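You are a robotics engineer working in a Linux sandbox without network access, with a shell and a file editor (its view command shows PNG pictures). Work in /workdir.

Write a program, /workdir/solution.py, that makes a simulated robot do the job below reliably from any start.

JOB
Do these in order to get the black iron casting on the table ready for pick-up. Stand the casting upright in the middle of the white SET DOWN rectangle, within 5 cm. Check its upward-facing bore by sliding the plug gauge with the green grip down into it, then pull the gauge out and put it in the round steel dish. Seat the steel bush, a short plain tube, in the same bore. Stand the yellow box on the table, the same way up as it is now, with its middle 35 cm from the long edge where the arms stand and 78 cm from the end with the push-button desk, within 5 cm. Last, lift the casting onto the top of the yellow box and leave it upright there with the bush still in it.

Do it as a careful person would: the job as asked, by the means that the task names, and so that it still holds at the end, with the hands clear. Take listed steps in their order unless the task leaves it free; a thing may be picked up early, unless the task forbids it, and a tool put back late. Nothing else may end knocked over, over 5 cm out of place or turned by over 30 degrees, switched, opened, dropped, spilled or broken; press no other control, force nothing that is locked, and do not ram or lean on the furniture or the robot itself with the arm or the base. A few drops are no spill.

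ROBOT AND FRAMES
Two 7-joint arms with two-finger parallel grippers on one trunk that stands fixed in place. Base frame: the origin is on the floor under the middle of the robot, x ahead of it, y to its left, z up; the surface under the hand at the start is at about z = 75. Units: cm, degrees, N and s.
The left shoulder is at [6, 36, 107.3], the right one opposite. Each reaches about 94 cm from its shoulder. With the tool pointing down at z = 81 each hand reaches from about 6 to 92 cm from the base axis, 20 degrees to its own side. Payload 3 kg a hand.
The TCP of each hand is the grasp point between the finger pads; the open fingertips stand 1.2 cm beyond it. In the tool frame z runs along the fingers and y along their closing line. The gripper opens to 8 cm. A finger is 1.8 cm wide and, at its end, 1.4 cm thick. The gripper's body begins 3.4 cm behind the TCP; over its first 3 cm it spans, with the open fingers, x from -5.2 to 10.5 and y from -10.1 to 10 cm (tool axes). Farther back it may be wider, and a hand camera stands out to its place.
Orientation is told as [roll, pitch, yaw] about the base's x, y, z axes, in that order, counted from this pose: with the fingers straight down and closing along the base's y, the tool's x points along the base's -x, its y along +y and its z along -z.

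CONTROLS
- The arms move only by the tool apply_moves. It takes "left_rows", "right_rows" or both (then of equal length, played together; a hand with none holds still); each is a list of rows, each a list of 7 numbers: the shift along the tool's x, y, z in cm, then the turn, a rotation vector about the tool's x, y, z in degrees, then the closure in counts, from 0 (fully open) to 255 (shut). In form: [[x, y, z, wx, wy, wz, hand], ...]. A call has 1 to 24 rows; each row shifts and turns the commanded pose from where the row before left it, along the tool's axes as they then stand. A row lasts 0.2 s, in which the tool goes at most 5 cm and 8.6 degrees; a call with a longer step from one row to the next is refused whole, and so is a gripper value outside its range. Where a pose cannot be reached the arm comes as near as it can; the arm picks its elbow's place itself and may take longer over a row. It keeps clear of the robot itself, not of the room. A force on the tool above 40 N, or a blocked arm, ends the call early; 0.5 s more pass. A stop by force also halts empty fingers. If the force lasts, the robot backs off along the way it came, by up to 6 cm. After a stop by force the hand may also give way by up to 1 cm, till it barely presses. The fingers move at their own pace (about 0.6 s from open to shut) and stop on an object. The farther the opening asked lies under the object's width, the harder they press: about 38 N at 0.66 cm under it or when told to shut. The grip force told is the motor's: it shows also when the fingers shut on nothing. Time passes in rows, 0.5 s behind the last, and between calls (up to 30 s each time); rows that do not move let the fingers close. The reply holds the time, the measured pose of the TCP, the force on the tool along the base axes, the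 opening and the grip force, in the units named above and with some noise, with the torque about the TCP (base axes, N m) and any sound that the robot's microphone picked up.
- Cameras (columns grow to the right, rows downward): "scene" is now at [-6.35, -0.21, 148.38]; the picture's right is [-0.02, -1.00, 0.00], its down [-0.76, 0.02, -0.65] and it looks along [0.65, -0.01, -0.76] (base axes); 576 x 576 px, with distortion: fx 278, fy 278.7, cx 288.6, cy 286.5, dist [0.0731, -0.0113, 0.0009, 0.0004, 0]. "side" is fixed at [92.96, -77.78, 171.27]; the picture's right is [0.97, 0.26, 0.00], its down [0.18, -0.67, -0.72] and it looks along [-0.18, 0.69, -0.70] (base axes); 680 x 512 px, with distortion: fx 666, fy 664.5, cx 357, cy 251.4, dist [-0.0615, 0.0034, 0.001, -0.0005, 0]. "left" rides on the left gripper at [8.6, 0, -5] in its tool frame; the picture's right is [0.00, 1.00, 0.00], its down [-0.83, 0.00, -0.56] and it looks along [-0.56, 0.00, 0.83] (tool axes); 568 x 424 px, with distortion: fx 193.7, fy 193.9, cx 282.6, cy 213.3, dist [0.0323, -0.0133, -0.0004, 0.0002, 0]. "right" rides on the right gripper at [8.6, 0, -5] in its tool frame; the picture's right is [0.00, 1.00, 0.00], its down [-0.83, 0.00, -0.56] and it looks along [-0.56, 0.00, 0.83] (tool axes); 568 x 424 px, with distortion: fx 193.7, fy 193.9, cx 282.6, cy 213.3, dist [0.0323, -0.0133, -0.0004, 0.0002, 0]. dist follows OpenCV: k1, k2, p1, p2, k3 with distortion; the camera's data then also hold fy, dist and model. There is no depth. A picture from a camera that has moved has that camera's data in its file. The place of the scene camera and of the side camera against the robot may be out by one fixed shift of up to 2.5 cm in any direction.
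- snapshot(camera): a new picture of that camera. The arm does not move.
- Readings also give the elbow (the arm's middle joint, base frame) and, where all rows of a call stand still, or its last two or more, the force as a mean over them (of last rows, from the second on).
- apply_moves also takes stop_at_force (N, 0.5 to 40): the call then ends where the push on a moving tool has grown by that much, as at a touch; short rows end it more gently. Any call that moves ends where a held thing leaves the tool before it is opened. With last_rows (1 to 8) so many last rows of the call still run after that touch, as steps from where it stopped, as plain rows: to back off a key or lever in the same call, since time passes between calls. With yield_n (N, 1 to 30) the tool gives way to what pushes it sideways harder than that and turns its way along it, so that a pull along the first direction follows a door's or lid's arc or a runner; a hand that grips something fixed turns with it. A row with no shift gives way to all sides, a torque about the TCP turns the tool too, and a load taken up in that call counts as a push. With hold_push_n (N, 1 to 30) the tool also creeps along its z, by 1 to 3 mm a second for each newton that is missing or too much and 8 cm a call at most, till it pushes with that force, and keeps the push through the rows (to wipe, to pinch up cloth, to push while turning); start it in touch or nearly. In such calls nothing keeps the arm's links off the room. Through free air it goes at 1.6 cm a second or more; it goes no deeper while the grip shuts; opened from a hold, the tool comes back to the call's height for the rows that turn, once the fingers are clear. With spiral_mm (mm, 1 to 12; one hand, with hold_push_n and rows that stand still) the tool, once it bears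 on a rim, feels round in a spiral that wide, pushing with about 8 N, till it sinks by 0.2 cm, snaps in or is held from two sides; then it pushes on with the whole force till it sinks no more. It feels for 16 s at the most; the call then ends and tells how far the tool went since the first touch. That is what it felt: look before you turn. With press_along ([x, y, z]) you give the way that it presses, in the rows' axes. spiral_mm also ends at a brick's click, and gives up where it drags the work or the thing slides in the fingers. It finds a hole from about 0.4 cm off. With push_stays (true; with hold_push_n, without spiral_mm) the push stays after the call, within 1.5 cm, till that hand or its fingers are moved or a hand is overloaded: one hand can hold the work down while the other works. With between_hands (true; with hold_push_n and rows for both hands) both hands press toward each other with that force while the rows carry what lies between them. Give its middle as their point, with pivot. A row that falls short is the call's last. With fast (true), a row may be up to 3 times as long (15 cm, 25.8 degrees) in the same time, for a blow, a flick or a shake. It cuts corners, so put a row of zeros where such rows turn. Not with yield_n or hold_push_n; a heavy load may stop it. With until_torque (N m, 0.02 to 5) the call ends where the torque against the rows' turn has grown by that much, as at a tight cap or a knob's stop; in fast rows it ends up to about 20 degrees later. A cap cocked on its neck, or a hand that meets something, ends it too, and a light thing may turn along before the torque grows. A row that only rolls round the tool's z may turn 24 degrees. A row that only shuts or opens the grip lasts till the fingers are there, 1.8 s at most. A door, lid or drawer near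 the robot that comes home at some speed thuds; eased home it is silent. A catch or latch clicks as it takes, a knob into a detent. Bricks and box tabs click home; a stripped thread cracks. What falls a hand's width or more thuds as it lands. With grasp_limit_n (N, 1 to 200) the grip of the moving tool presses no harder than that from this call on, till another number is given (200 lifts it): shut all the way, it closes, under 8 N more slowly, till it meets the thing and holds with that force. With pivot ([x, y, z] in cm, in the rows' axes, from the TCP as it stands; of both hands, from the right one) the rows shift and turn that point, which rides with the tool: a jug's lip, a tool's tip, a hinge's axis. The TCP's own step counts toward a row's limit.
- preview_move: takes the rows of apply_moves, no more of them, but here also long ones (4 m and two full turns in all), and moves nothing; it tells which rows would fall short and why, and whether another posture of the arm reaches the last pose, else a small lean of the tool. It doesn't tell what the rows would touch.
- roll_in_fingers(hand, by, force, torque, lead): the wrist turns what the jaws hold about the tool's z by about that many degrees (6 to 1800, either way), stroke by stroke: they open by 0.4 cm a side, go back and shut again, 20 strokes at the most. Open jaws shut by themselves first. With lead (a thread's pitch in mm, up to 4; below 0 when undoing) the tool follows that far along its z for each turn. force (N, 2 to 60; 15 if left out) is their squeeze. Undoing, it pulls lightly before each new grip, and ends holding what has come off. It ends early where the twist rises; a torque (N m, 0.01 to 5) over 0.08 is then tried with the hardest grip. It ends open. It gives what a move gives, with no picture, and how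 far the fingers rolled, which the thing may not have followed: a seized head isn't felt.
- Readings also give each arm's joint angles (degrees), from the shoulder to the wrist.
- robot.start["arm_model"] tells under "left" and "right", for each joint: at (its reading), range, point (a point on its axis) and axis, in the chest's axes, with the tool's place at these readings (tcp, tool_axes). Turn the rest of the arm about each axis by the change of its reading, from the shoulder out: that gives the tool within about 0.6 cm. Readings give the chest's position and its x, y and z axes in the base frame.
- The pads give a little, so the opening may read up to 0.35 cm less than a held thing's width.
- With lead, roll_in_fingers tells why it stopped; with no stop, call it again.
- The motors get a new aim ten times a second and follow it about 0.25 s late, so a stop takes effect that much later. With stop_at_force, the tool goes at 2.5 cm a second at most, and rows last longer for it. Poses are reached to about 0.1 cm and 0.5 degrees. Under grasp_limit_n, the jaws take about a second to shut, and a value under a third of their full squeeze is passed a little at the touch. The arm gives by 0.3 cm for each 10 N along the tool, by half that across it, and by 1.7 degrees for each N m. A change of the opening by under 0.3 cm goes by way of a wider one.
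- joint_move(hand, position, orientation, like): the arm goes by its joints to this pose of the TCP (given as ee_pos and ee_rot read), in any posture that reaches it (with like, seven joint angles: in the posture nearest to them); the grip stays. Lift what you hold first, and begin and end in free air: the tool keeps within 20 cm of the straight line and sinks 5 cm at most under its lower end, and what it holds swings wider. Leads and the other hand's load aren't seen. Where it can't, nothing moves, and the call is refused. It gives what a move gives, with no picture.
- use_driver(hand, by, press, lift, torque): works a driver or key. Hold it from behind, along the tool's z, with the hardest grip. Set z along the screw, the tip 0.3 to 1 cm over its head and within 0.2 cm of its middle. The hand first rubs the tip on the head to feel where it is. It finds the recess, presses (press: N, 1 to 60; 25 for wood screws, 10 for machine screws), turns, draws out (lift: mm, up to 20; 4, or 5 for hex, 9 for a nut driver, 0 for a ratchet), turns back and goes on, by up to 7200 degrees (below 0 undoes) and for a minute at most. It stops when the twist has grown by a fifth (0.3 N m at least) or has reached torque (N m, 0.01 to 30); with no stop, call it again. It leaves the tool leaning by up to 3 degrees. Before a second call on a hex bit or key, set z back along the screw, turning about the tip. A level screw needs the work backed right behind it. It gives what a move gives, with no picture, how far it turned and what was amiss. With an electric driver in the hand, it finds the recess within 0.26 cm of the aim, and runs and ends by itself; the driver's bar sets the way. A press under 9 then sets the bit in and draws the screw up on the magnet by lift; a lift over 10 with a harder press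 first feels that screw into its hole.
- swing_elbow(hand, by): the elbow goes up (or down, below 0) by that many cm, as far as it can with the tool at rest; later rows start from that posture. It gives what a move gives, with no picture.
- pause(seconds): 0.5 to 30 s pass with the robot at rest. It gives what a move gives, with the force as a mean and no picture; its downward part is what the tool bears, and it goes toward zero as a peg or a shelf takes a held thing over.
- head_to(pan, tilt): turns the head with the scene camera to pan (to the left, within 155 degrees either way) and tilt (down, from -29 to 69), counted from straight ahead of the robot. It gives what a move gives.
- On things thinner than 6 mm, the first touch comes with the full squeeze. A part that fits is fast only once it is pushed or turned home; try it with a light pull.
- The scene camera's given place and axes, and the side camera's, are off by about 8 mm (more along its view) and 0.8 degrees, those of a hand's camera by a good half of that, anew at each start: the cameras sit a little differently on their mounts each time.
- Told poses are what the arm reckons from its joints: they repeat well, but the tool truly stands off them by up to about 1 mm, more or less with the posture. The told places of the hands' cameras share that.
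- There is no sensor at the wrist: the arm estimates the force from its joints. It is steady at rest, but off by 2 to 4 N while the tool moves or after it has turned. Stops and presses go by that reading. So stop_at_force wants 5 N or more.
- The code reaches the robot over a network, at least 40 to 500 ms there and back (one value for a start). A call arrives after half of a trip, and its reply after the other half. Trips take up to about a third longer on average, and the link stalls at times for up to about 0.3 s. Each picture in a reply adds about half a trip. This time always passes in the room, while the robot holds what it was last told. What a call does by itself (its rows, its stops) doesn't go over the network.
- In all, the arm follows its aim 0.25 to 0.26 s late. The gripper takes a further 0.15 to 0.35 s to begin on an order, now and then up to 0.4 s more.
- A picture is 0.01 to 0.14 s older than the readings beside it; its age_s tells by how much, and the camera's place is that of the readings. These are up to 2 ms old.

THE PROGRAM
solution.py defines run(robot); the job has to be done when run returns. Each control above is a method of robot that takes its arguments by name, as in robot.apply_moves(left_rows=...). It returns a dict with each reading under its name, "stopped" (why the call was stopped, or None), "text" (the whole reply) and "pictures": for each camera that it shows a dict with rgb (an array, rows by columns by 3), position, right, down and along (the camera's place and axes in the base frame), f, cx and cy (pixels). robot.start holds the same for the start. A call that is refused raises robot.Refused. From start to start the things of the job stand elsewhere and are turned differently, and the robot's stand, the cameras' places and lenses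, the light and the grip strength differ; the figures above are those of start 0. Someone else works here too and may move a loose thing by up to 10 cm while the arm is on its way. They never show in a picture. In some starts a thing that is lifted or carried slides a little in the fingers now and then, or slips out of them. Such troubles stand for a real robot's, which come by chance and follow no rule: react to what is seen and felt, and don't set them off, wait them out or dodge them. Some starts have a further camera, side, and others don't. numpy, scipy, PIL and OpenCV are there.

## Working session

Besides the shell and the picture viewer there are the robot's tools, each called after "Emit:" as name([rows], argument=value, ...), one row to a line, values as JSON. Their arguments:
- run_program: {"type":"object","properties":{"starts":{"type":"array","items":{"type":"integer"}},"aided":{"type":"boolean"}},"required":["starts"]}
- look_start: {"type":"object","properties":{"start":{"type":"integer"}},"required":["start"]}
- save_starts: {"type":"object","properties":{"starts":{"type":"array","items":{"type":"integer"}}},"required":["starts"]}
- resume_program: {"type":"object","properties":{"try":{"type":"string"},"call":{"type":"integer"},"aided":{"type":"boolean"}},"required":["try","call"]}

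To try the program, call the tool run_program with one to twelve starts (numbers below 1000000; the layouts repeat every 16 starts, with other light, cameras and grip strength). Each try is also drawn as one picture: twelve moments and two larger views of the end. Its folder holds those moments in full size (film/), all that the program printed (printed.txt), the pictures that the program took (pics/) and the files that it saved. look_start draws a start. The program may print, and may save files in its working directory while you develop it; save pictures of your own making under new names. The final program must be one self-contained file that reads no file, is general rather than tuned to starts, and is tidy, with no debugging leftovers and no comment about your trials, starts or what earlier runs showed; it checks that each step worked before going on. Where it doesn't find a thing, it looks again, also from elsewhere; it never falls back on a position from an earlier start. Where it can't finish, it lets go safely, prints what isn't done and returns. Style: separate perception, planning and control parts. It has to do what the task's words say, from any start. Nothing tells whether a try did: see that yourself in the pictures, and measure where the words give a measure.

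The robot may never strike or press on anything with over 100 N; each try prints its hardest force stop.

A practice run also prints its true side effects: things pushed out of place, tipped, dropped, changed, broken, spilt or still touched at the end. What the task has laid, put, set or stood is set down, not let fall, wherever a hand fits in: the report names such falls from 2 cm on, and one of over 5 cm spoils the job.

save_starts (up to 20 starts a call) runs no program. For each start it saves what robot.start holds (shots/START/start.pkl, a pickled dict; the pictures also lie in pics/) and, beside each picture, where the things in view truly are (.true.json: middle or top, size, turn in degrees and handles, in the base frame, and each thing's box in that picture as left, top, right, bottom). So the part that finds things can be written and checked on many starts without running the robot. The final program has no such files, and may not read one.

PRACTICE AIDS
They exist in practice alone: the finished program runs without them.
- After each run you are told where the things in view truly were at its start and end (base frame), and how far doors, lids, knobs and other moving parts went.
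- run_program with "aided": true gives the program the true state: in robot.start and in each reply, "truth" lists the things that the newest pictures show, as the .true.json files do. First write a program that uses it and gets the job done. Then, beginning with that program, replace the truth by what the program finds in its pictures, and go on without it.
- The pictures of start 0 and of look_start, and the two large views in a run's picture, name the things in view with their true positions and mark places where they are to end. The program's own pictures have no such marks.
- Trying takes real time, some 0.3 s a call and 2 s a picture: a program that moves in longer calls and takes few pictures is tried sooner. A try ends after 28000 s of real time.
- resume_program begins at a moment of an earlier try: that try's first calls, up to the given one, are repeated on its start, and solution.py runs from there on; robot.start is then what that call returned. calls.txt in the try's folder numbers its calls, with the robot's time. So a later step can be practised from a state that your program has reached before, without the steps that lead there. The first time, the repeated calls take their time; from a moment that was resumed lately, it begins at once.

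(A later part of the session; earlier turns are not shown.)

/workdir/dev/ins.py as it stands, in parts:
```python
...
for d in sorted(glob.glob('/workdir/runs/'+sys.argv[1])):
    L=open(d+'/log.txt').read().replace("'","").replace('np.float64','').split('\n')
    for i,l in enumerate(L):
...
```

Emit:
run_program(starts=[5,6,7,9,10,11,12,13,14,15], aided=true)

```text
start 5: the program ran to its end; ended at 565 s after 277 calls; force stops 0; side effects: none; picture: runs/031_start5/film.png
truly, at the start (base frame, cm): iron casting middle [46.3, 7.2, 79.9], turned -100.0 degrees; fixture table set-down area top [61.0, 22.0, 75.0], turned 180.0 degrees; plug gauge middle [34.0, 2.5, 80.2], turned -103.0 degrees; bore top [46.5, 10.7, 76.2], turned -100.0 degrees; steel parts dish middle [32.4, 25.5, 77.1], turned -91.0 degrees; steel bush middle [78.3, 3.0, 77.6], turned 69.0 degrees; yellow box middle [81.4, -34.9, 85.8], turned 180.0 degrees; fixture table top [83.0, 8.0, 75.0], turned 180.0 degrees
truly, at the end (base frame, cm): iron casting middle [59.1, -15.0, 101.5], turned -90.0 degrees; fixture table set-down area top [61.0, 22.0, 75.0], turned 180.0 degrees; plug gauge middle [32.4, 25.5, 81.6], turned -43.0 degrees; bore top [58.7, -11.5, 97.8], turned -90.0 degrees; steel parts dish middle [32.4, 25.5, 77.1], turned -91.0 degrees; steel bush middle [58.6, -11.5, 100.4], turned 129.0 degrees; yellow box middle [59.9, -14.9, 85.8], turned -179.0 degrees; fixture table top [83.0, 8.0, 75.0], turned 180.0 degrees; outer green start button middle [57.5, 53.7, 81.8], slid to -0.0 (shut 0.0, open 0.4); blue reset button middle [63.5, 53.7, 81.8], slid to -0.0 (shut 0.0, open 0.4)
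truly, parts that move: outer green start button slides from 0 (shut) to 4 (open) mm: -0 at the start, -0 to -0 on the way, -0 at the end; blue reset button slides from 0 (shut) to 4 (open) mm: -0 at the start, -0 to -0 on the way, -0 at the end; marking punch slides from 0 (shut) to 52 (open) mm: 0 at the start, 0 to 0 on the way, 0 at the end; red emergency stop slides from 0 (shut) to 8 (open) mm: 0 at the start, 0 to 0 on the way, 0 at the end; power switch turns from 0 (shut) to 90 (open) degrees: 90 at the start, 90 to 90 on the way, 90 at the end; pressure knob turns from 0 (shut) to 240 (open) degrees: 150 at the start, 150 to 150 on the way, 150 at the end; inner green start button slides from 0 (shut) to 4 (open) mm: -0 at the start, -0 to -0 on the way, -0 at the end
  aside gauge [34.01  2.5  75.    0.  ] [array([34.01, -5.5 , 75.  ,  0.  ])]
The job is done.

start 6: the program ran to its end; ended at 429 s after 250 calls; force stops 0; side effects: none; picture: runs/031_start6/film.png
truly, at the start (base frame, cm): iron casting middle [43.0, -6.2, 79.9], turned -90.0 degrees; fixture table set-down area top [61.0, 12.0, 75.0], turned 180.0 degrees; plug gauge middle [50.4, 16.0, 80.2], turned -73.0 degrees; bore top [42.6, -2.7, 76.2], turned -90.0 degrees; steel parts dish middle [34.1, 26.5, 77.1], turned -142.0 degrees; steel bush middle [68.5, -4.2, 77.6], turned -22.0 degrees; yellow box middle [73.0, -27.2, 85.8], turned 0.0 degrees; fixture table top [83.0, -2.0, 75.0], turned 180.0 degrees
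truly, at the end (base frame, cm): iron casting middle [60.7, -24.9, 101.5], turned -90.0 degrees; fixture table set-down area top [61.0, 12.0, 75.0], turned 180.0 degrees; plug gauge middle [33.8, 26.6, 81.6], turned -27.0 degrees; bore top [60.3, -21.4, 97.8], turned -90.0 degrees; steel parts dish middle [34.1, 26.5, 77.1], turned -142.0 degrees; steel bush middle [60.2, -21.4, 100.4], turned 112.0 degrees; yellow box middle [59.9, -24.8, 85.8], turned 0.0 degrees; fixture table top [83.0, -2.0, 75.0], turned 180.0 degrees; outer green start button middle [57.5, 43.7, 81.8], slid to -0.0 (shut 0.0, open 0.4); blue reset button middle [63.5, 43.7, 81.8], slid to -0.0 (shut 0.0, open 0.4); red emergency stop middle [70.5, 43.7, 83.6], slid to 0.0 (shut 0.0, open 0.8)
truly, parts that move: outer green start button slides from 0 (shut) to 4 (open) mm: -0 at the start, -0 to -0 on the way, -0 at the end; blue reset button slides from 0 (shut) to 4 (open) mm: -0 at the start, -0 to -0 on the way, -0 at the end; red emergency stop slides from 0 (shut) to 8 (open) mm: 0 at the start, 0 to 0 on the way, 0 at the end; power switch turns from 0 (shut) to 90 (open) degrees: 90 at the start, 90 to 90 on the way, 90 at the end; pressure knob turns from 0 (shut) to 240 (open) degrees: 150 at the start, 150 to 150 on the way, 150 at the end; inner green start button slides from 0 (shut) to 4 (open) mm: -0 at the start, -0 to -0 on the way, -0 at the end
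The job is done.

start 7: the program ran to its end; ended at 388 s after 249 calls; force stops 0; side effects: none; picture: runs/031_start7/film.png
truly, at the start (base frame, cm): iron casting middle [44.9, -9.5, 79.9], turned 142.0 degrees; fixture table set-down area top [56.0, 12.0, 75.0], turned -180.0 degrees; plug gauge middle [43.0, 16.0, 80.2], turned -154.0 degrees; bore top [47.9, -11.3, 76.2], turned 142.0 degrees; steel parts dish middle [37.7, 41.4, 77.1], turned -42.0 degrees; steel bush middle [61.2, -10.3, 77.6], turned -88.0 degrees; yellow box middle [68.0, -27.8, 85.8], turned 0.0 degrees; fixture table top [78.0, -2.0, 75.0], turned -180.0 degrees
truly, at the end (base frame, cm): iron casting middle [55.6, -24.6, 101.5], turned 89.0 degrees; fixture table set-down area top [56.0, 12.0, 75.0], turned -180.0 degrees; plug gauge middle [37.6, 41.3, 81.6], turned 131.0 degrees; bore top [56.0, -28.1, 97.8], turned 89.0 degrees; steel parts dish middle [37.7, 41.4, 77.1], turned -42.0 degrees; steel bush middle [56.0, -28.1, 100.4], turned -135.0 degrees; yellow box middle [54.7, -24.7, 85.8], turned -1.0 degrees; fixture table top [78.0, -2.0, 75.0], turned -180.0 degrees; outer green start button middle [52.5, 43.7, 81.8], slid to -0.0 (shut 0.0, open 0.4); blue reset button middle [58.5, 43.7, 81.8], slid to -0.0 (shut 0.0, open 0.4); red emergency stop middle [65.5, 43.7, 83.6], slid to 0.0 (shut 0.0, open 0.8); power switch middle [72.5, 43.7, 82.4], turned to 90.0 degrees (shut 0.0, open 90.0)
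truly, parts that move: outer green start button slides from 0 (shut) to 4 (open) mm: -0 at the start, -0 to -0 on the way, -0 at the end; blue reset button slides from 0 (shut) to 4 (open) mm: -0 at the start, -0 to -0 on the way, -0 at the end; red emergency stop slides from 0 (shut) to 8 (open) mm: 0 at the start, 0 to 0 on the way, 0 at the end; power switch turns from 0 (shut) to 90 (open) degrees: 90 at the start, 90 to 90 on the way, 90 at the end; inner green start button slides from 0 (shut) to 4 (open) mm: -0 at the start, -0 to -0 on the way, -0 at the end
The job is done.

start 9: the program ran to its end; ended at 449 s after 259 calls; force stops 0; side effects: none; picture: runs/031_start9/film.png
truly, at the start (base frame, cm): iron casting middle [36.9, -3.8, 79.9], turned 178.0 degrees; fixture table set-down area top [56.0, 22.0, 75.0], turned 180.0 degrees; plug gauge middle [45.7, 19.5, 80.2], turned -179.0 degrees; bore top [40.4, -3.5, 76.2], turned 178.0 degrees; steel parts dish middle [38.4, 41.8, 77.1], turned -133.0 degrees; steel bush middle [54.3, -3.5, 77.6], turned -121.0 degrees; yellow box middle [68.0, -19.1, 85.8], turned 0.0 degrees; fixture table top [78.0, 8.0, 75.0], turned 180.0 degrees
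truly, at the end (base frame, cm): iron casting middle [55.9, -15.1, 101.5], turned -90.0 degrees; fixture table set-down area top [56.0, 22.0, 75.0], turned 180.0 degrees; plug gauge middle [38.5, 42.0, 81.6], turned -75.0 degrees; bore top [55.5, -11.6, 97.8], turned -90.0 degrees; steel parts dish middle [38.4, 41.8, 77.1], turned -133.0 degrees; steel bush middle [55.4, -11.5, 100.4], turned -16.0 degrees; yellow box middle [54.9, -14.9, 85.8], turned -1.0 degrees; fixture table top [78.0, 8.0, 75.0], turned 180.0 degrees; outer green start button middle [52.5, 53.7, 81.8], slid to -0.0 (shut 0.0, open 0.4); blue reset button middle [58.5, 53.7, 81.8], slid to -0.0 (shut 0.0, open 0.4); red emergency stop middle [65.5, 53.7, 83.6], slid to 0.0 (shut 0.0, open 0.8)
truly, parts that move: outer green start button slides from 0 (shut) to 4 (open) mm: -0 at the start, -0 to -0 on the way, -0 at the end; blue reset button slides from 0 (shut) to 4 (open) mm: -0 at the start, -0 to -0 on the way, -0 at the end; red emergency stop slides from 0 (shut) to 8 (open) mm: 0 at the start, 0 to 0 on the way, 0 at the end; power switch turns from 0 (shut) to 90 (open) degrees: 90 at the start, 90 to 90 on the way, 90 at the end
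The job is done.

start 10: the program ran to its end; ended at 634 s after 361 calls; force stops 0; side effects: none; picture: runs/031_start10/film.png
truly, at the start (base frame, cm): iron casting middle [46.0, -18.0, 79.9], turned 29.0 degrees; fixture table set-down area top [61.0, 22.0, 75.0], turned -180.0 degrees; plug gauge middle [50.7, 7.9, 80.2], turned 46.0 degrees; bore top [43.1, -20.1, 76.2], turned 29.0 degrees; steel parts dish middle [40.1, 26.6, 77.1], turned 42.0 degrees; steel bush middle [61.0, -9.2, 77.6], turned 58.0 degrees; yellow box middle [69.4, -35.1, 85.8], turned 88.0 degrees; fixture table top [83.0, 8.0, 75.0], turned -180.0 degrees
truly, at the end (base frame, cm): iron casting middle [59.9, -14.0, 101.5], turned 118.0 degrees; fixture table set-down area top [61.0, 22.0, 75.0], turned -180.0 degrees; plug gauge middle [40.0, 26.7, 81.6], turned -43.0 degrees; bore top [61.9, -16.9, 97.8], turned 118.0 degrees; steel parts dish middle [40.1, 26.6, 77.1], turned 42.0 degrees; steel bush middle [61.9, -16.9, 100.4], turned 134.0 degrees; yellow box middle [60.0, -14.7, 85.8], turned 87.0 degrees; fixture table top [83.0, 8.0, 75.0], turned -180.0 degrees; outer green start button middle [57.5, 53.7, 81.8], slid to -0.0 (shut 0.0, open 0.4); blue reset button middle [63.5, 53.7, 81.8], slid to -0.0 (shut 0.0, open 0.4)
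truly, parts that move: outer green start button slides from 0 (shut) to 4 (open) mm: -0 at the start, -0 to -0 on the way, -0 at the end; blue reset button slides from 0 (shut) to 4 (open) mm: -0 at the start, -0 to -0 on the way, -0 at the end; red emergency stop slides from 0 (shut) to 8 (open) mm: 0 at the start, 0 to 0 on the way, 0 at the end; marking punch slides from 0 (shut) to 52 (open) mm: 0 at the start, 0 to 0 on the way, 0 at the end; power switch turns from 0 (shut) to 90 (open) degrees: 90 at the start, 90 to 90 on the way, 90 at the end; pressure knob turns from 0 (shut) to 240 (open) degrees: 150 at the start, 150 to 150 on the way, 150 at the end; inner green start button slides from 0 (shut) to 4 (open) mm: -0 at the start, -0 to -0 on the way, -0 at the end
  aside box [ 69.24 -35.23  75.    88.09] [array([ 73.24, -35.23,  75.  ,  88.09])]
  STOP t296 seat_bush
Setback: stopped in row 17 (left hand): the held thing left the tool; the commanded pose is now the measured one
The job is done.

start 11: the program ran to its end; ended at 443 s after 264 calls; force stops 0; side effects: none; picture: runs/031_start11/film.png
truly, at the start (base frame, cm): iron casting middle [49.4, -5.0, 79.9], turned -96.0 degrees; fixture table set-down area top [61.0, 17.0, 75.0], turned -180.0 degrees; plug gauge middle [39.8, 5.9, 80.2], turned 63.0 degrees; bore top [49.4, -1.5, 76.2], turned -96.0 degrees; steel parts dish middle [33.2, 25.6, 77.1], turned 96.0 degrees; steel bush middle [76.1, 1.4, 77.6], turned -154.0 degrees; yellow box middle [73.0, -27.2, 85.8], turned 0.0 degrees; fixture table top [83.0, 3.0, 75.0], turned -180.0 degrees; red emergency stop middle [70.5, 48.7, 83.6], slid to 0.0 (shut 0.0, open 0.8); outer green start button middle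 [57.5, 48.7, 81.8], slid to -0.0 (shut 0.0, open 0.4)
truly, at the end (base frame, cm): iron casting middle [61.0, -19.5, 101.5], turned -89.0 degrees; fixture table set-down area top [61.0, 17.0, 75.0], turned -180.0 degrees; plug gauge middle [33.2, 25.6, 81.6], turned 123.0 degrees; bore top [60.6, -16.0, 97.8], turned -89.0 degrees; steel parts dish middle [33.2, 25.6, 77.1], turned 96.0 degrees; steel bush middle [60.6, -15.9, 100.4], turned -62.0 degrees; yellow box middle [60.0, -19.5, 85.8], turned 0.0 degrees; fixture table top [83.0, 3.0, 75.0], turned -180.0 degrees; outer green start button middle [57.5, 48.7, 81.8], slid to -0.0 (shut 0.0, open 0.4); blue reset button middle [63.5, 48.7, 81.8], slid to -0.0 (shut 0.0, open 0.4); red emergency stop middle [70.5, 48.7, 83.6], slid to 0.0 (shut 0.0, open 0.8)
truly, parts that move: red emergency stop slides from 0 (shut) to 8 (open) mm: 0 at the start, 0 to 0 on the way, 0 at the end; outer green start button slides from 0 (shut) to 4 (open) mm: -0 at the start, -0 to -0 on the way, -0 at the end; blue reset button slides from 0 (shut) to 4 (open) mm: -0 at the start, -0 to -0 on the way, -0 at the end; power switch turns from 0 (shut) to 90 (open) degrees: 90 at the start, 90 to 90 on the way, 90 at the end
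  MOVED seat_bush bush [76.06  1.45 75.    0.  ] -> [70.47  1.36 75.    0.  ] t207
The job is done.

start 12: the program ran to its end; ended at 1842 s after 843 calls; force stops 1, the hardest at 40 N; side effects: none; picture: runs/031_start12/film.png
truly, at the start (base frame, cm): iron casting middle [43.7, -19.3, 79.9], turned 73.0 degrees; fixture table set-down area top [71.0, 27.0, 75.0], turned -180.0 degrees; plug gauge middle [55.9, 11.2, 80.2], turned -93.0 degrees; bore top [43.1, -22.8, 76.2], turned 73.0 degrees; steel parts dish middle [44.9, 28.4, 77.1], turned -143.0 degrees; steel bush middle [70.9, 8.6, 77.6], turned 75.0 degrees; yellow box middle [83.0, -29.4, 85.8], turned 0.0 degrees; fixture table top [93.0, 13.0, 75.0], turned -180.0 degrees
truly, at the end (base frame, cm): iron casting middle [70.9, -9.6, 101.5], turned 119.0 degrees; fixture table set-down area top [71.0, 27.0, 75.0], turned -180.0 degrees; plug gauge middle [44.8, 28.3, 81.6], turned 45.0 degrees; bore top [72.9, -12.4, 97.8], turned 119.0 degrees; steel parts dish middle [44.9, 28.4, 77.1], turned -143.0 degrees; steel bush middle [72.9, -12.5, 100.4], turned 118.0 degrees; yellow box middle [70.1, -9.9, 85.8], turned -1.0 degrees; fixture table top [93.0, 13.0, 75.0], turned -180.0 degrees
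truly, parts that move: outer green start button slides from 0 (shut) to 4 (open) mm: -0 at the start, -0 to -0 on the way, -0 at the end; blue reset button slides from 0 (shut) to 4 (open) mm: -0 at the start, -0 to -0 on the way, -0 at the end; red emergency stop slides from 0 (shut) to 8 (open) mm: 0 at the start, 0 to 0 on the way, 0 at the end; power switch turns from 0 (shut) to 90 (open) degrees: 90 at the start, 90 to 90 on the way, 90 at the end; pressure knob turns from 0 (shut) to 240 (open) degrees: 150 at the start, 150 to 150 on the way, 150 at the end; inner green start button slides from 0 (shut) to 4 (open) mm: -0 at the start, -0 to -0 on the way, -0 at the end
  STOP t102 casting_to_area
Setback: stopped in row 5 (left hand): the force on the tool passed its limit at 40 N (the readings are from after the stop); the
  STOP t182 check_bore
Setback: stopped in row 17 (left hand): the held thing left the tool; the commanded pose is now the measured one
  SLID plug gauge [0.   0.08 0.03] 180
Setback: the gauge did not go down into the bore
  SLID plug gauge [0.17 0.07 0.06] 180
Setback: the gauge did not go down into the bore
  SLID plug gauge [-0.09 -0.01  0.01] 180
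Setback: the gauge did not go down into the bore
Setback: the gauge is not where it was
  STOP t1107 check_bore
Setback: stopped in row 2 (left hand): the held thing left the tool; the commanded pose is now the measured one
  STOP t1321 seat_bush
Setback: stopped in row 8 (left hand): the held thing left the tool; the commanded pose is now the measured one
  STOP t1404 seat_bush
Setback: stopped in row 2 (left hand): the held thing left the tool; the commanded pose is now the measured one
  STOP t1498 seat_bush
Setback: stopped in row 24 (right hand): the held thing left the tool; the commanded pose is now the measured one
  SLID steel bush [ 0.02  0.08 -0.  ] 180
The job is done.

start 13: the program ran to its end; ended at 649 s after 382 calls; force stops 1, the hardest at 40 N; side effects: none; picture: runs/031_start13/film.png
truly, at the start (base frame, cm): iron casting middle [34.4, -5.4, 79.9], turned -75.0 degrees; fixture table set-down area top [61.0, 27.0, 75.0], turned 180.0 degrees; plug gauge middle [46.1, 13.7, 80.2], turned 92.0 degrees; bore top [33.1, -2.1, 76.2], turned -75.0 degrees; steel parts dish middle [36.5, 30.7, 77.1], turned 38.0 degrees; steel bush middle [53.8, -0.8, 77.6], turned 43.0 degrees; yellow box middle [74.2, -24.7, 85.8], turned -92.0 degrees; fixture table top [83.0, 13.0, 75.0], turned 180.0 degrees
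truly, at the end (base frame, cm): iron casting middle [59.6, -10.5, 101.5], turned -63.0 degrees; fixture table set-down area top [61.0, 27.0, 75.0], turned 180.0 degrees; plug gauge middle [36.7, 30.5, 81.6], turned 136.0 degrees; bore top [57.7, -7.5, 97.8], turned -63.0 degrees; steel parts dish middle [36.5, 30.7, 77.1], turned 38.0 degrees; steel bush middle [57.8, -7.5, 100.4], turned 152.0 degrees; yellow box middle [59.8, -9.7, 85.8], turned -93.0 degrees; fixture table top [83.0, 13.0, 75.0], turned 180.0 degrees
truly, parts that move: outer green start button slides from 0 (shut) to 4 (open) mm: -0 at the start, -0 to -0 on the way, -0 at the end; blue reset button slides from 0 (shut) to 4 (open) mm: -0 at the start, -0 to -0 on the way, -0 at the end; red emergency stop slides from 0 (shut) to 8 (open) mm: 0 at the start, 0 to 0 on the way, 0 at the end; power switch turns from 0 (shut) to 90 (open) degrees: 90 at the start, 90 to 90 on the way, 90 at the end; pressure knob turns from 0 (shut) to 240 (open) degrees: 150 at the start, 150 to 150 on the way, 150 at the end; inner green start button slides from 0 (shut) to 4 (open) mm: -0 at the start, -0 to -0 on the way, -0 at the end; marking punch slides from 0 (shut) to 52 (open) mm: 0 at the start, 0 to 0 on the way, 0 at the end
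  STOP t226 seat_bush
Setback: stopped in row 1 (left hand): the held thing left the tool; the commanded pose is now the measured one
  MOVED seat_bush bush [54.11 -0.88 75.    0.  ] -> [56.54  7.18 75.    0.  ] t302
  MOVED move_box box [ 74.4  -24.84  75.   267.47] -> [ 75.78 -30.95  75.   231.28] t378
  MOVED move_box box [ 75.78 -30.95  75.   231.28] -> [ 74.18 -24.57  75.   268.21] t388
  STOP t471 casting_to_box
Setback: stopped in row 5 (right hand): the force on the tool passed its limit at 40 N (the readings are from after the stop); th
The job is done.

start 14: the program ran to its end; ended at 848 s after 516 calls; force stops 2, the hardest at 40 N; side effects: none; picture: runs/031_start14/film.png
truly, at the start (base frame, cm): iron casting middle [39.1, -4.5, 79.9], turned 96.0 degrees; fixture table set-down area top [61.0, 17.0, 75.0], turned -180.0 degrees; plug gauge middle [46.4, 21.3, 80.2], turned -131.0 degrees; bore top [39.9, -7.9, 76.2], turned 96.0 degrees; steel parts dish middle [35.2, 41.1, 77.1], turned -135.0 degrees; steel bush middle [68.7, -2.3, 77.6], turned -22.0 degrees; yellow box middle [81.7, -30.1, 85.8], turned -91.0 degrees; fixture table top [83.0, 3.0, 75.0], turned -180.0 degrees
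truly, at the end (base frame, cm): iron casting middle [60.9, 17.0, 79.9], turned 90.0 degrees; fixture table set-down area top [61.0, 17.0, 75.0], turned -180.0 degrees; plug gauge middle [35.2, 41.2, 81.6], turned 169.0 degrees; bore top [61.3, 13.5, 76.2], turned 90.0 degrees; steel parts dish middle [35.2, 41.1, 77.1], turned -135.0 degrees; steel bush middle [61.3, 13.5, 78.8], turned -97.0 degrees; yellow box middle [81.7, -30.1, 85.8], turned -91.0 degrees; fixture table top [83.0, 3.0, 75.0], turned -180.0 degrees; outer green start button middle [57.5, 48.7, 81.8], slid to -0.0 (shut 0.0, open 0.4); blue reset button middle [63.5, 48.7, 81.8], slid to -0.0 (shut 0.0, open 0.4); red emergency stop middle [70.5, 48.7, 83.6], slid to 0.0 (shut 0.0, open 0.8)
truly, parts that move: outer green start button slides from 0 (shut) to 4 (open) mm: -0 at the start, -0 to -0 on the way, -0 at the end; blue reset button slides from 0 (shut) to 4 (open) mm: -0 at the start, -0 to -0 on the way, -0 at the end; red emergency stop slides from 0 (shut) to 8 (open) mm: 0 at the start, 0 to 0 on the way, 0 at the end; power switch turns from 0 (shut) to 90 (open) degrees: 90 at the start, 90 to 90 on the way, 90 at the end
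  STOP t93 casting_to_area
Setback: stopped in row 6 (right hand): the force on the tool passed its limit at 40 N (the readings are from after the stop); th
Setback: the dish is not to be seen
Setback: the dish is not to be seen
  STOP t424 seat_bush
Setback: stopped in row 7 (left hand): the force on the tool passed its limit at 40 N (the readings are from after the stop); the
Setback: the bush is not to be seen
Setback: no hand can take the bush where it has to go
Setback: no hand can take the bush where it has to go
Setback: no hand can take the bush where it has to go
Setback: no hand can take the bush where it has to go
Setback: no hand can take the bush where it has to go
Setback: no hand can take the bush where it has to go
Not done: seating the bush; standing the box in its place; lifting the casting onto the box

start 15: the program ran to its end; ended at 463 s after 248 calls; force stops 0; side effects: none; picture: runs/031_start15/film.png
truly, at the start (base frame, cm): iron casting middle [36.1, 0.6, 79.9], turned 82.0 degrees; fixture table set-down area top [61.0, 22.0, 75.0], turned 180.0 degrees; plug gauge middle [38.6, 19.6, 80.2], turned 150.0 degrees; bore top [36.0, -2.9, 76.2], turned 82.0 degrees; steel parts dish middle [37.0, 34.2, 77.1], turned 121.0 degrees; steel bush middle [53.8, -10.3, 77.6], turned -44.0 degrees; yellow box middle [82.9, -31.1, 85.8], turned 179.0 degrees; fixture table top [83.0, 8.0, 75.0], turned 180.0 degrees
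truly, at the end (base frame, cm): iron casting middle [58.8, -15.1, 101.5], turned 89.0 degrees; fixture table set-down area top [61.0, 22.0, 75.0], turned 180.0 degrees; plug gauge middle [37.1, 34.3, 81.6], turned 151.0 degrees; bore top [59.2, -18.6, 97.8], turned 89.0 degrees; steel parts dish middle [37.0, 34.2, 77.1], turned 121.0 degrees; steel bush middle [59.2, -18.6, 100.4], turned -105.0 degrees; yellow box middle [59.7, -14.8, 85.8], turned 180.0 degrees; fixture table top [83.0, 8.0, 75.0], turned 180.0 degrees; outer green start button middle [57.5, 53.7, 81.8], slid to -0.0 (shut 0.0, open 0.4); blue reset button middle [63.5, 53.7, 81.8], slid to -0.0 (shut 0.0, open 0.4)
truly, parts that move: outer green start button slides from 0 (shut) to 4 (open) mm: -0 at the start, -0 to -0 on the way, -0 at the end; blue reset button slides from 0 (shut) to 4 (open) mm: -0 at the start, -0 to -0 on the way, -0 at the end; marking punch slides from 0 (shut) to 52 (open) mm: 0 at the start, 0 to 0 on the way, 0 at the end; red emergency stop slides from 0 (shut) to 8 (open) mm: 0 at the start, 0 to 0 on the way, 0 at the end; power switch turns from 0 (shut) to 90 (open) degrees: 90 at the start, 90 to 90 on the way, 90 at the end; pressure knob turns from 0 (shut) to 240 (open) degrees: 150 at the start, 150 to 150 on the way, 150 at the end
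The job is done.
```

```bash
cd /workdir; for r in 12 13 14; do echo == $r; grep -m1 -B7 -A6 "passed its limit" runs/031_start$r/log.txt | sed "s/'//g; s/np.float64//g; s/array//g" | grep -v PRINT | cut -c1-235; done
```

```text
== 12
   t81 feel (l, [47.89, -19.15, 79.24], [252.0, 22.0], F, [1, -2, 0], w, 3.81, 0, q, [16, 53, 37, 100, -19, 26, -53]) (r, [38.46, -21.78, 83.42], [73.0, 28.0], F, [1, -1, 0], w, 3.84, 0, q, [-2, 1, 27, 161, 95, 20, -139]) 
   t85 set_opening (l, [47.85, -19.16, 79.25], [252.0, 22.0], F, [0, -2, -1], w, 1.92, 8, q, [16, 53, 37, 101, -19, 26, -53]) (r, [38.5, -21.78, 83.43], [73.0, 28.0], F, [0, -1, -1], w, 1.6, 8, q, [-2, 1, 27, 161, 94, 20, -139]) 
   t86 travel (l, [47.85, -19.16, 79.25], [252.0, 22.0], F, [0, -2, -1], w, 1.92, 8, q, [16, 53, 37, 101, -19, 26, -53]) (r, [38.5, -21.78, 83.43], [73.0, 28.0], F, [0, -1, -1], w, 1.6, 8, q, [-2, 1, 27, 161, 94, 20, -139]) 
   t88 set_opening (l, [47.85, -19.16, 79.25], [252.0, 22.0], F, [0, -2, -1], w, 1.9, 43, q, [16, 53, 36, 101, -19, 25, -53]) (r, [38.5, -21.78, 83.43], [73.0, 28.0], F, [-1, -1, -1], w, 1.6, 43, q, [-2, 1, 27, 161, 94, 20, -139]) 
   t90 move_casting (l, [47.84, -19.21, 82.17], [252.0, 22.0], F, [-1, -5, -14], w, 1.9, 43, q, [15, 50, 39, 102, -18, 27, -53]) (r, [38.5, -21.76, 86.44], [73.0, 28.0], F, [0, 2, -20], w, 1.6, 43, q, [-1, -7, 27, 164, 85, 23, -126]) 
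   t92 move_casting (l, [47.85, -19.27, 92.63], [252.0, 22.0], F, [-1, -4, -14], w, 1.9, 43, q, [10, 40, 46, 103, -13, 36, -53]) (r, [38.48, -21.79, 96.87], [73.0, 28.0], F, [2, 1, -19], w, 1.6, 43, q, [-5, -33, 26, 167, 60, 42, -100])
   t101 move_casting (l, [75.06, 28.78, 92.06], [270.0, 22.0], F, [8, 0, -30], w, 1.9, 43, q, [-33, 43, 42, 94, -7, 51, -85]) (r, [66.73, 23.17, 96.91], [90.0, 28.0], F, [-10, -4, 1], w, 1.6, 43, q, [28, 58, 24, 53, 2, 52, -54]) 
   t102 move_casting (l, [75.01, 28.77, 86.73], [270.0, 22.0], F, [-3, -5, -18], w, 1.87, 44, q, [-32, 47, 40, 95, -9, 45, -86]) (r, [66.8, 23.27, 91.19], [91.0, 28.0], F, [3, 5, -9], w, 1.58, 43, q, [29, 63, 24, 54, 2, 48, -55]) stopp
   t103 move_casting (l, [74.97, 28.56, 86.11], [270.0, 22.0], F, [0, -3, -21], w, 1.89, 43, q, [-31, 48, 40, 94, -9, 46, -86]) (r, [66.71, 23.07, 90.56], [90.0, 28.0], F, [-2, 2, -4], w, 1.58, 43, q, [28, 63, 24, 55, 2, 47, -55]) 
   t106 feel (l, [74.99, 28.68, 80.63], [270.0, 22.0], F, [1, -1, -20], w, 1.89, 43, q, [-29, 54, 37, 92, -11, 42, -87]) (r, [66.78, 23.59, 85.71], [90.0, 28.0], F, [-2, -1, -2], w, 1.58, 43, q, [30, 68, 23, 52, 2, 44, -56]) stopped in
   t108 travel (l, [75.01, 28.69, 80.59], [270.0, 22.0], F, [3, -1, -17], w, 1.89, 43, q, [-29, 54, 37, 92, -11, 42, -87]) (r, [66.82, 23.6, 85.7], [90.0, 28.0], F, [-2, 0, 0], w, 1.58, 43, q, [30, 69, 23, 51, 2, 45, -56]) 
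   t109 travel (l, [75.04, 28.68, 80.56], [270.0, 22.0], F, [2, 0, -10], w, 1.89, 42, q, [-29, 54, 37, 92, -11, 43, -87]) (r, [66.86, 23.6, 85.67], [90.0, 28.0], F, [-1, 2, 0], w, 1.58, 43, q, [30, 69, 24, 51, 2, 44, -56]) 
== 13
   t454 travel (l, [65.49, 30.7, 88.42], [271.0, 14.0], F, [-1, 0, 0], w, 3.8, 0, q, [-9, 24, 12, 117, 15, 40, -99]) (r, [57.26, 25.26, 84.23], [449.0, 28.0], F, [1, 2, 0], w, 3.81, 0, q, [28, 57, 26, 79, -2, 28, -48]) 
   t456 feel (l, [65.48, 30.71, 83.41], [271.0, 14.0], F, [0, 0, 1], w, 3.8, 0, q, [-9, 29, 12, 117, 15, 34, -100]) (r, [57.27, 25.34, 79.23], [449.0, 28.0], F, [-2, -1, 1], w, 3.81, 0, q, [29, 63, 26, 76, -2, 25, -49]) 
   t460 set_opening (l, [65.42, 30.71, 83.41], [271.0, 14.0], F, [-2, 1, 1], w, 1.61, 5, q, [-9, 29, 12, 117, 15, 34, -100]) (r, [57.26, 25.26, 79.28], [449.0, 28.0], F, [-2, 0, 1], w, 1.95, 6, q, [30, 63, 25, 76, -2, 26, -49]) 
   t461 travel (l, [65.42, 30.71, 83.41], [271.0, 14.0], F, [-3, 1, 1], w, 1.61, 5, q, [-9, 29, 12, 117, 15, 34, -100]) (r, [57.26, 25.26, 79.28], [449.0, 28.0], F, [-2, 0, 1], w, 1.95, 6, q, [30, 63, 25, 76, -2, 26, -49]) 
   t464 set_opening (l, [65.42, 30.71, 83.41], [271.0, 14.0], F, [0, 1, 0], w, 1.6, 25, q, [-9, 29, 12, 117, 15, 34, -100]) (r, [57.26, 25.24, 79.28], [449.0, 28.0], F, [-1, 0, 0], w, 1.91, 26, q, [29, 63, 26, 75, -3, 26, -50]) 
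   t466 move_casting (l, [65.4, 30.68, 86.34], [271.0, 14.0], F, [-1, -2, -20], w, 1.6, 26, q, [-9, 26, 12, 118, 14, 38, -99]) (r, [57.18, 25.31, 82.11], [449.0, 28.0], F, [-2, 2, -14], w, 1.9, 26, q, [29, 60, 26, 78, -2, 27, -49]) 
   t470 move_casting (l, [65.42, 30.62, 107.97], [271.0, 14.0], F, [1, -2, -20], w, 1.6, 26, q, [-10, 8, 12, 108, 13, 64, -94]) (r, [57.27, 25.31, 103.7], [449.0, 28.0], F, [-3, 2, -13], w, 1.91, 27, q, [26, 41, 30, 76, 0, 46, -44]) 
   t471 move_casting (l, [65.27, 29.05, 107.94], [272.0, 14.0], F, [-1, -4, -17], w, 1.6, 26, q, [-10, 8, 13, 109, 14, 63, -91]) (r, [57.23, 23.84, 103.66], [452.0, 28.0], F, [-1, 5, -17], w, 1.9, 26, q, [23, 40, 31, 79, 1, 45, -47]) s
   t472 move_casting (l, [65.38, 30.44, 108.08], [271.0, 14.0], F, [-1, -8, -17], w, 1.6, 26, q, [-10, 8, 12, 108, 14, 64, -94]) (r, [57.23, 25.36, 103.8], [449.0, 28.0], F, [-2, 5, -16], w, 1.92, 26, q, [26, 41, 30, 76, 0, 45, -44]) 
   t486 feel (l, [65.67, 30.86, 83.69], [271.0, 14.0], F, [0, -1, -16], w, 1.6, 26, q, [-10, 29, 13, 117, 14, 35, -100]) (r, [57.44, 25.29, 80.14], [449.0, 28.0], F, [0, 3, -14], w, 1.9, 26, q, [28, 62, 27, 76, -3, 26, -49]) stopped in
   t487 travel (l, [65.65, 30.84, 83.67], [271.0, 14.0], F, [0, -3, -10], w, 1.6, 26, q, [-10, 29, 13, 117, 14, 35, -100]) (r, [57.41, 25.26, 80.13], [449.0, 28.0], F, [1, 6, -11], w, 1.9, 26, q, [28, 62, 26, 76, -3, 26, -49]) 
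   t488 travel (l, [65.65, 30.84, 83.68], [271.0, 14.0], F, [-2, -4, -6], w, 1.6, 26, q, [-10, 29, 13, 117, 14, 35, -100]) (r, [57.41, 25.26, 80.13], [449.0, 28.0], F, [-2, 4, -6], w, 1.9, 26, q, [28, 62, 26, 76, -3, 25, -49]) 
== 14
likeliest [casting, casting] -> (0.63, ([39.89, -8.  , 75.  , 96.22])) (0.1s)
likeliest [casting, casting] -> (0.61, ([39.99, -7.72, 75.  , 96.79])) (0.1s)
   t80 travel (l, [42.8, -2.64, 84.19], [276.0, 22.0], F, [0, 0, 2], w, 3.78, 0, q, [6, 24, 38, 141, 10, 4, -55]) (r, [35.59, -8.57, 88.42], [97.0, 28.0], F, [0, 0, 0], w, 3.78, 0, q, [11, -4, 31, 157, 71, 26, -119]) 
   t83 feel (l, [42.83, -2.64, 79.28], [276.0, 22.0], F, [1, 0, 0], w, 3.78, 0, q, [11, 32, 32, 139, 8, -2, -55]) (r, [35.59, -8.57, 83.45], [97.0, 28.0], F, [1, 0, 0], w, 3.78, 0, q, [12, 7, 32, 154, 81, 19, -132]) 
   t87 set_opening (l, [42.87, -2.62, 79.27], [276.0, 22.0], F, [2, 2, 0], w, 1.91, 7, q, [11, 32, 32, 139, 8, -2, -55]) (r, [35.35, -8.62, 83.42], [97.0, 28.0], F, [-5, -1, 0], w, 1.6, 8, q, [12, 7, 32, 154, 82, 19, -132]) 
   t89 travel (l, [42.87, -2.62, 79.27], [276.0, 22.0], F, [1, 2, -3], w, 1.91, 7, q, [11, 32, 32, 139, 8, -2, -55]) (r, [35.35, -8.63, 83.42], [97.0, 28.0], F, [0, 0, 0], w, 1.6, 8, q, [12, 7, 32, 154, 82, 19, -133]) 
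   t91 set_opening (l, [42.87, -2.62, 79.27], [276.0, 22.0], F, [0, 2, 0], w, 1.91, 27, q, [11, 32, 32, 139, 8, -2, -55]) (r, [35.35, -8.62, 83.42], [97.0, 28.0], F, [-1, -2, 0], w, 1.6, 29, q, [12, 7, 32, 154, 82, 19, -133]) 
   t93 move_casting (l, [42.65, -2.59, 80.41], [277.0, 23.0], F, [0, -2, -16], w, 1.91, 27, q, [9, 30, 34, 140, 8, -1, -55]) (r, [35.18, -8.42, 84.91], [97.0, 27.0], F, [-1, 2, -17], w, 1.6, 30, q, [12, 4, 32, 155, 77, 20, -126]) stopp
   t94 move_casting (l, [42.99, -2.76, 80.33], [276.0, 22.0], F, [0, -3, -19], w, 1.91, 27, q, [11, 30, 32, 139, 8, 0, -54]) (r, [35.45, -8.6, 84.67], [97.0, 28.0], F, [0, 4, -16], w, 1.6, 30, q, [12, 4, 32, 155, 80, 20, -130]) 
   t96 feel (l, [42.93, -2.75, 79.46], [276.0, 22.0], F, [-1, -2, -13], w, 1.91, 27, q, [11, 32, 32, 139, 8, -2, -54]) (r, [35.42, -8.71, 83.72], [97.0, 28.0], F, [1, 1, -18], w, 1.6, 30, q, [12, 6, 32, 154, 81, 19, -132]) stopped in r
   t97 travel (l, [42.97, -2.7, 79.4], [276.0, 22.0], F, [-1, -4, -6], w, 1.91, 27, q, [11, 31, 32, 138, 8, -1, -54]) (r, [35.47, -8.69, 83.62], [97.0, 28.0], F, [-1, 0, -13], w, 1.6, 30, q, [12, 7, 31, 154, 82, 20, -133]) 
   t98 travel (l, [42.98, -2.69, 79.36], [276.0, 22.0], F, [-2, -2, 0], w, 1.91, 27, q, [11, 32, 32, 138, 8, -1, -54]) (r, [35.48, -8.73, 83.52], [97.0, 28.0], F, [3, -2, -10], w, 1.6, 30, q, [12, 7, 31, 154, 83, 19, -134]) 
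```

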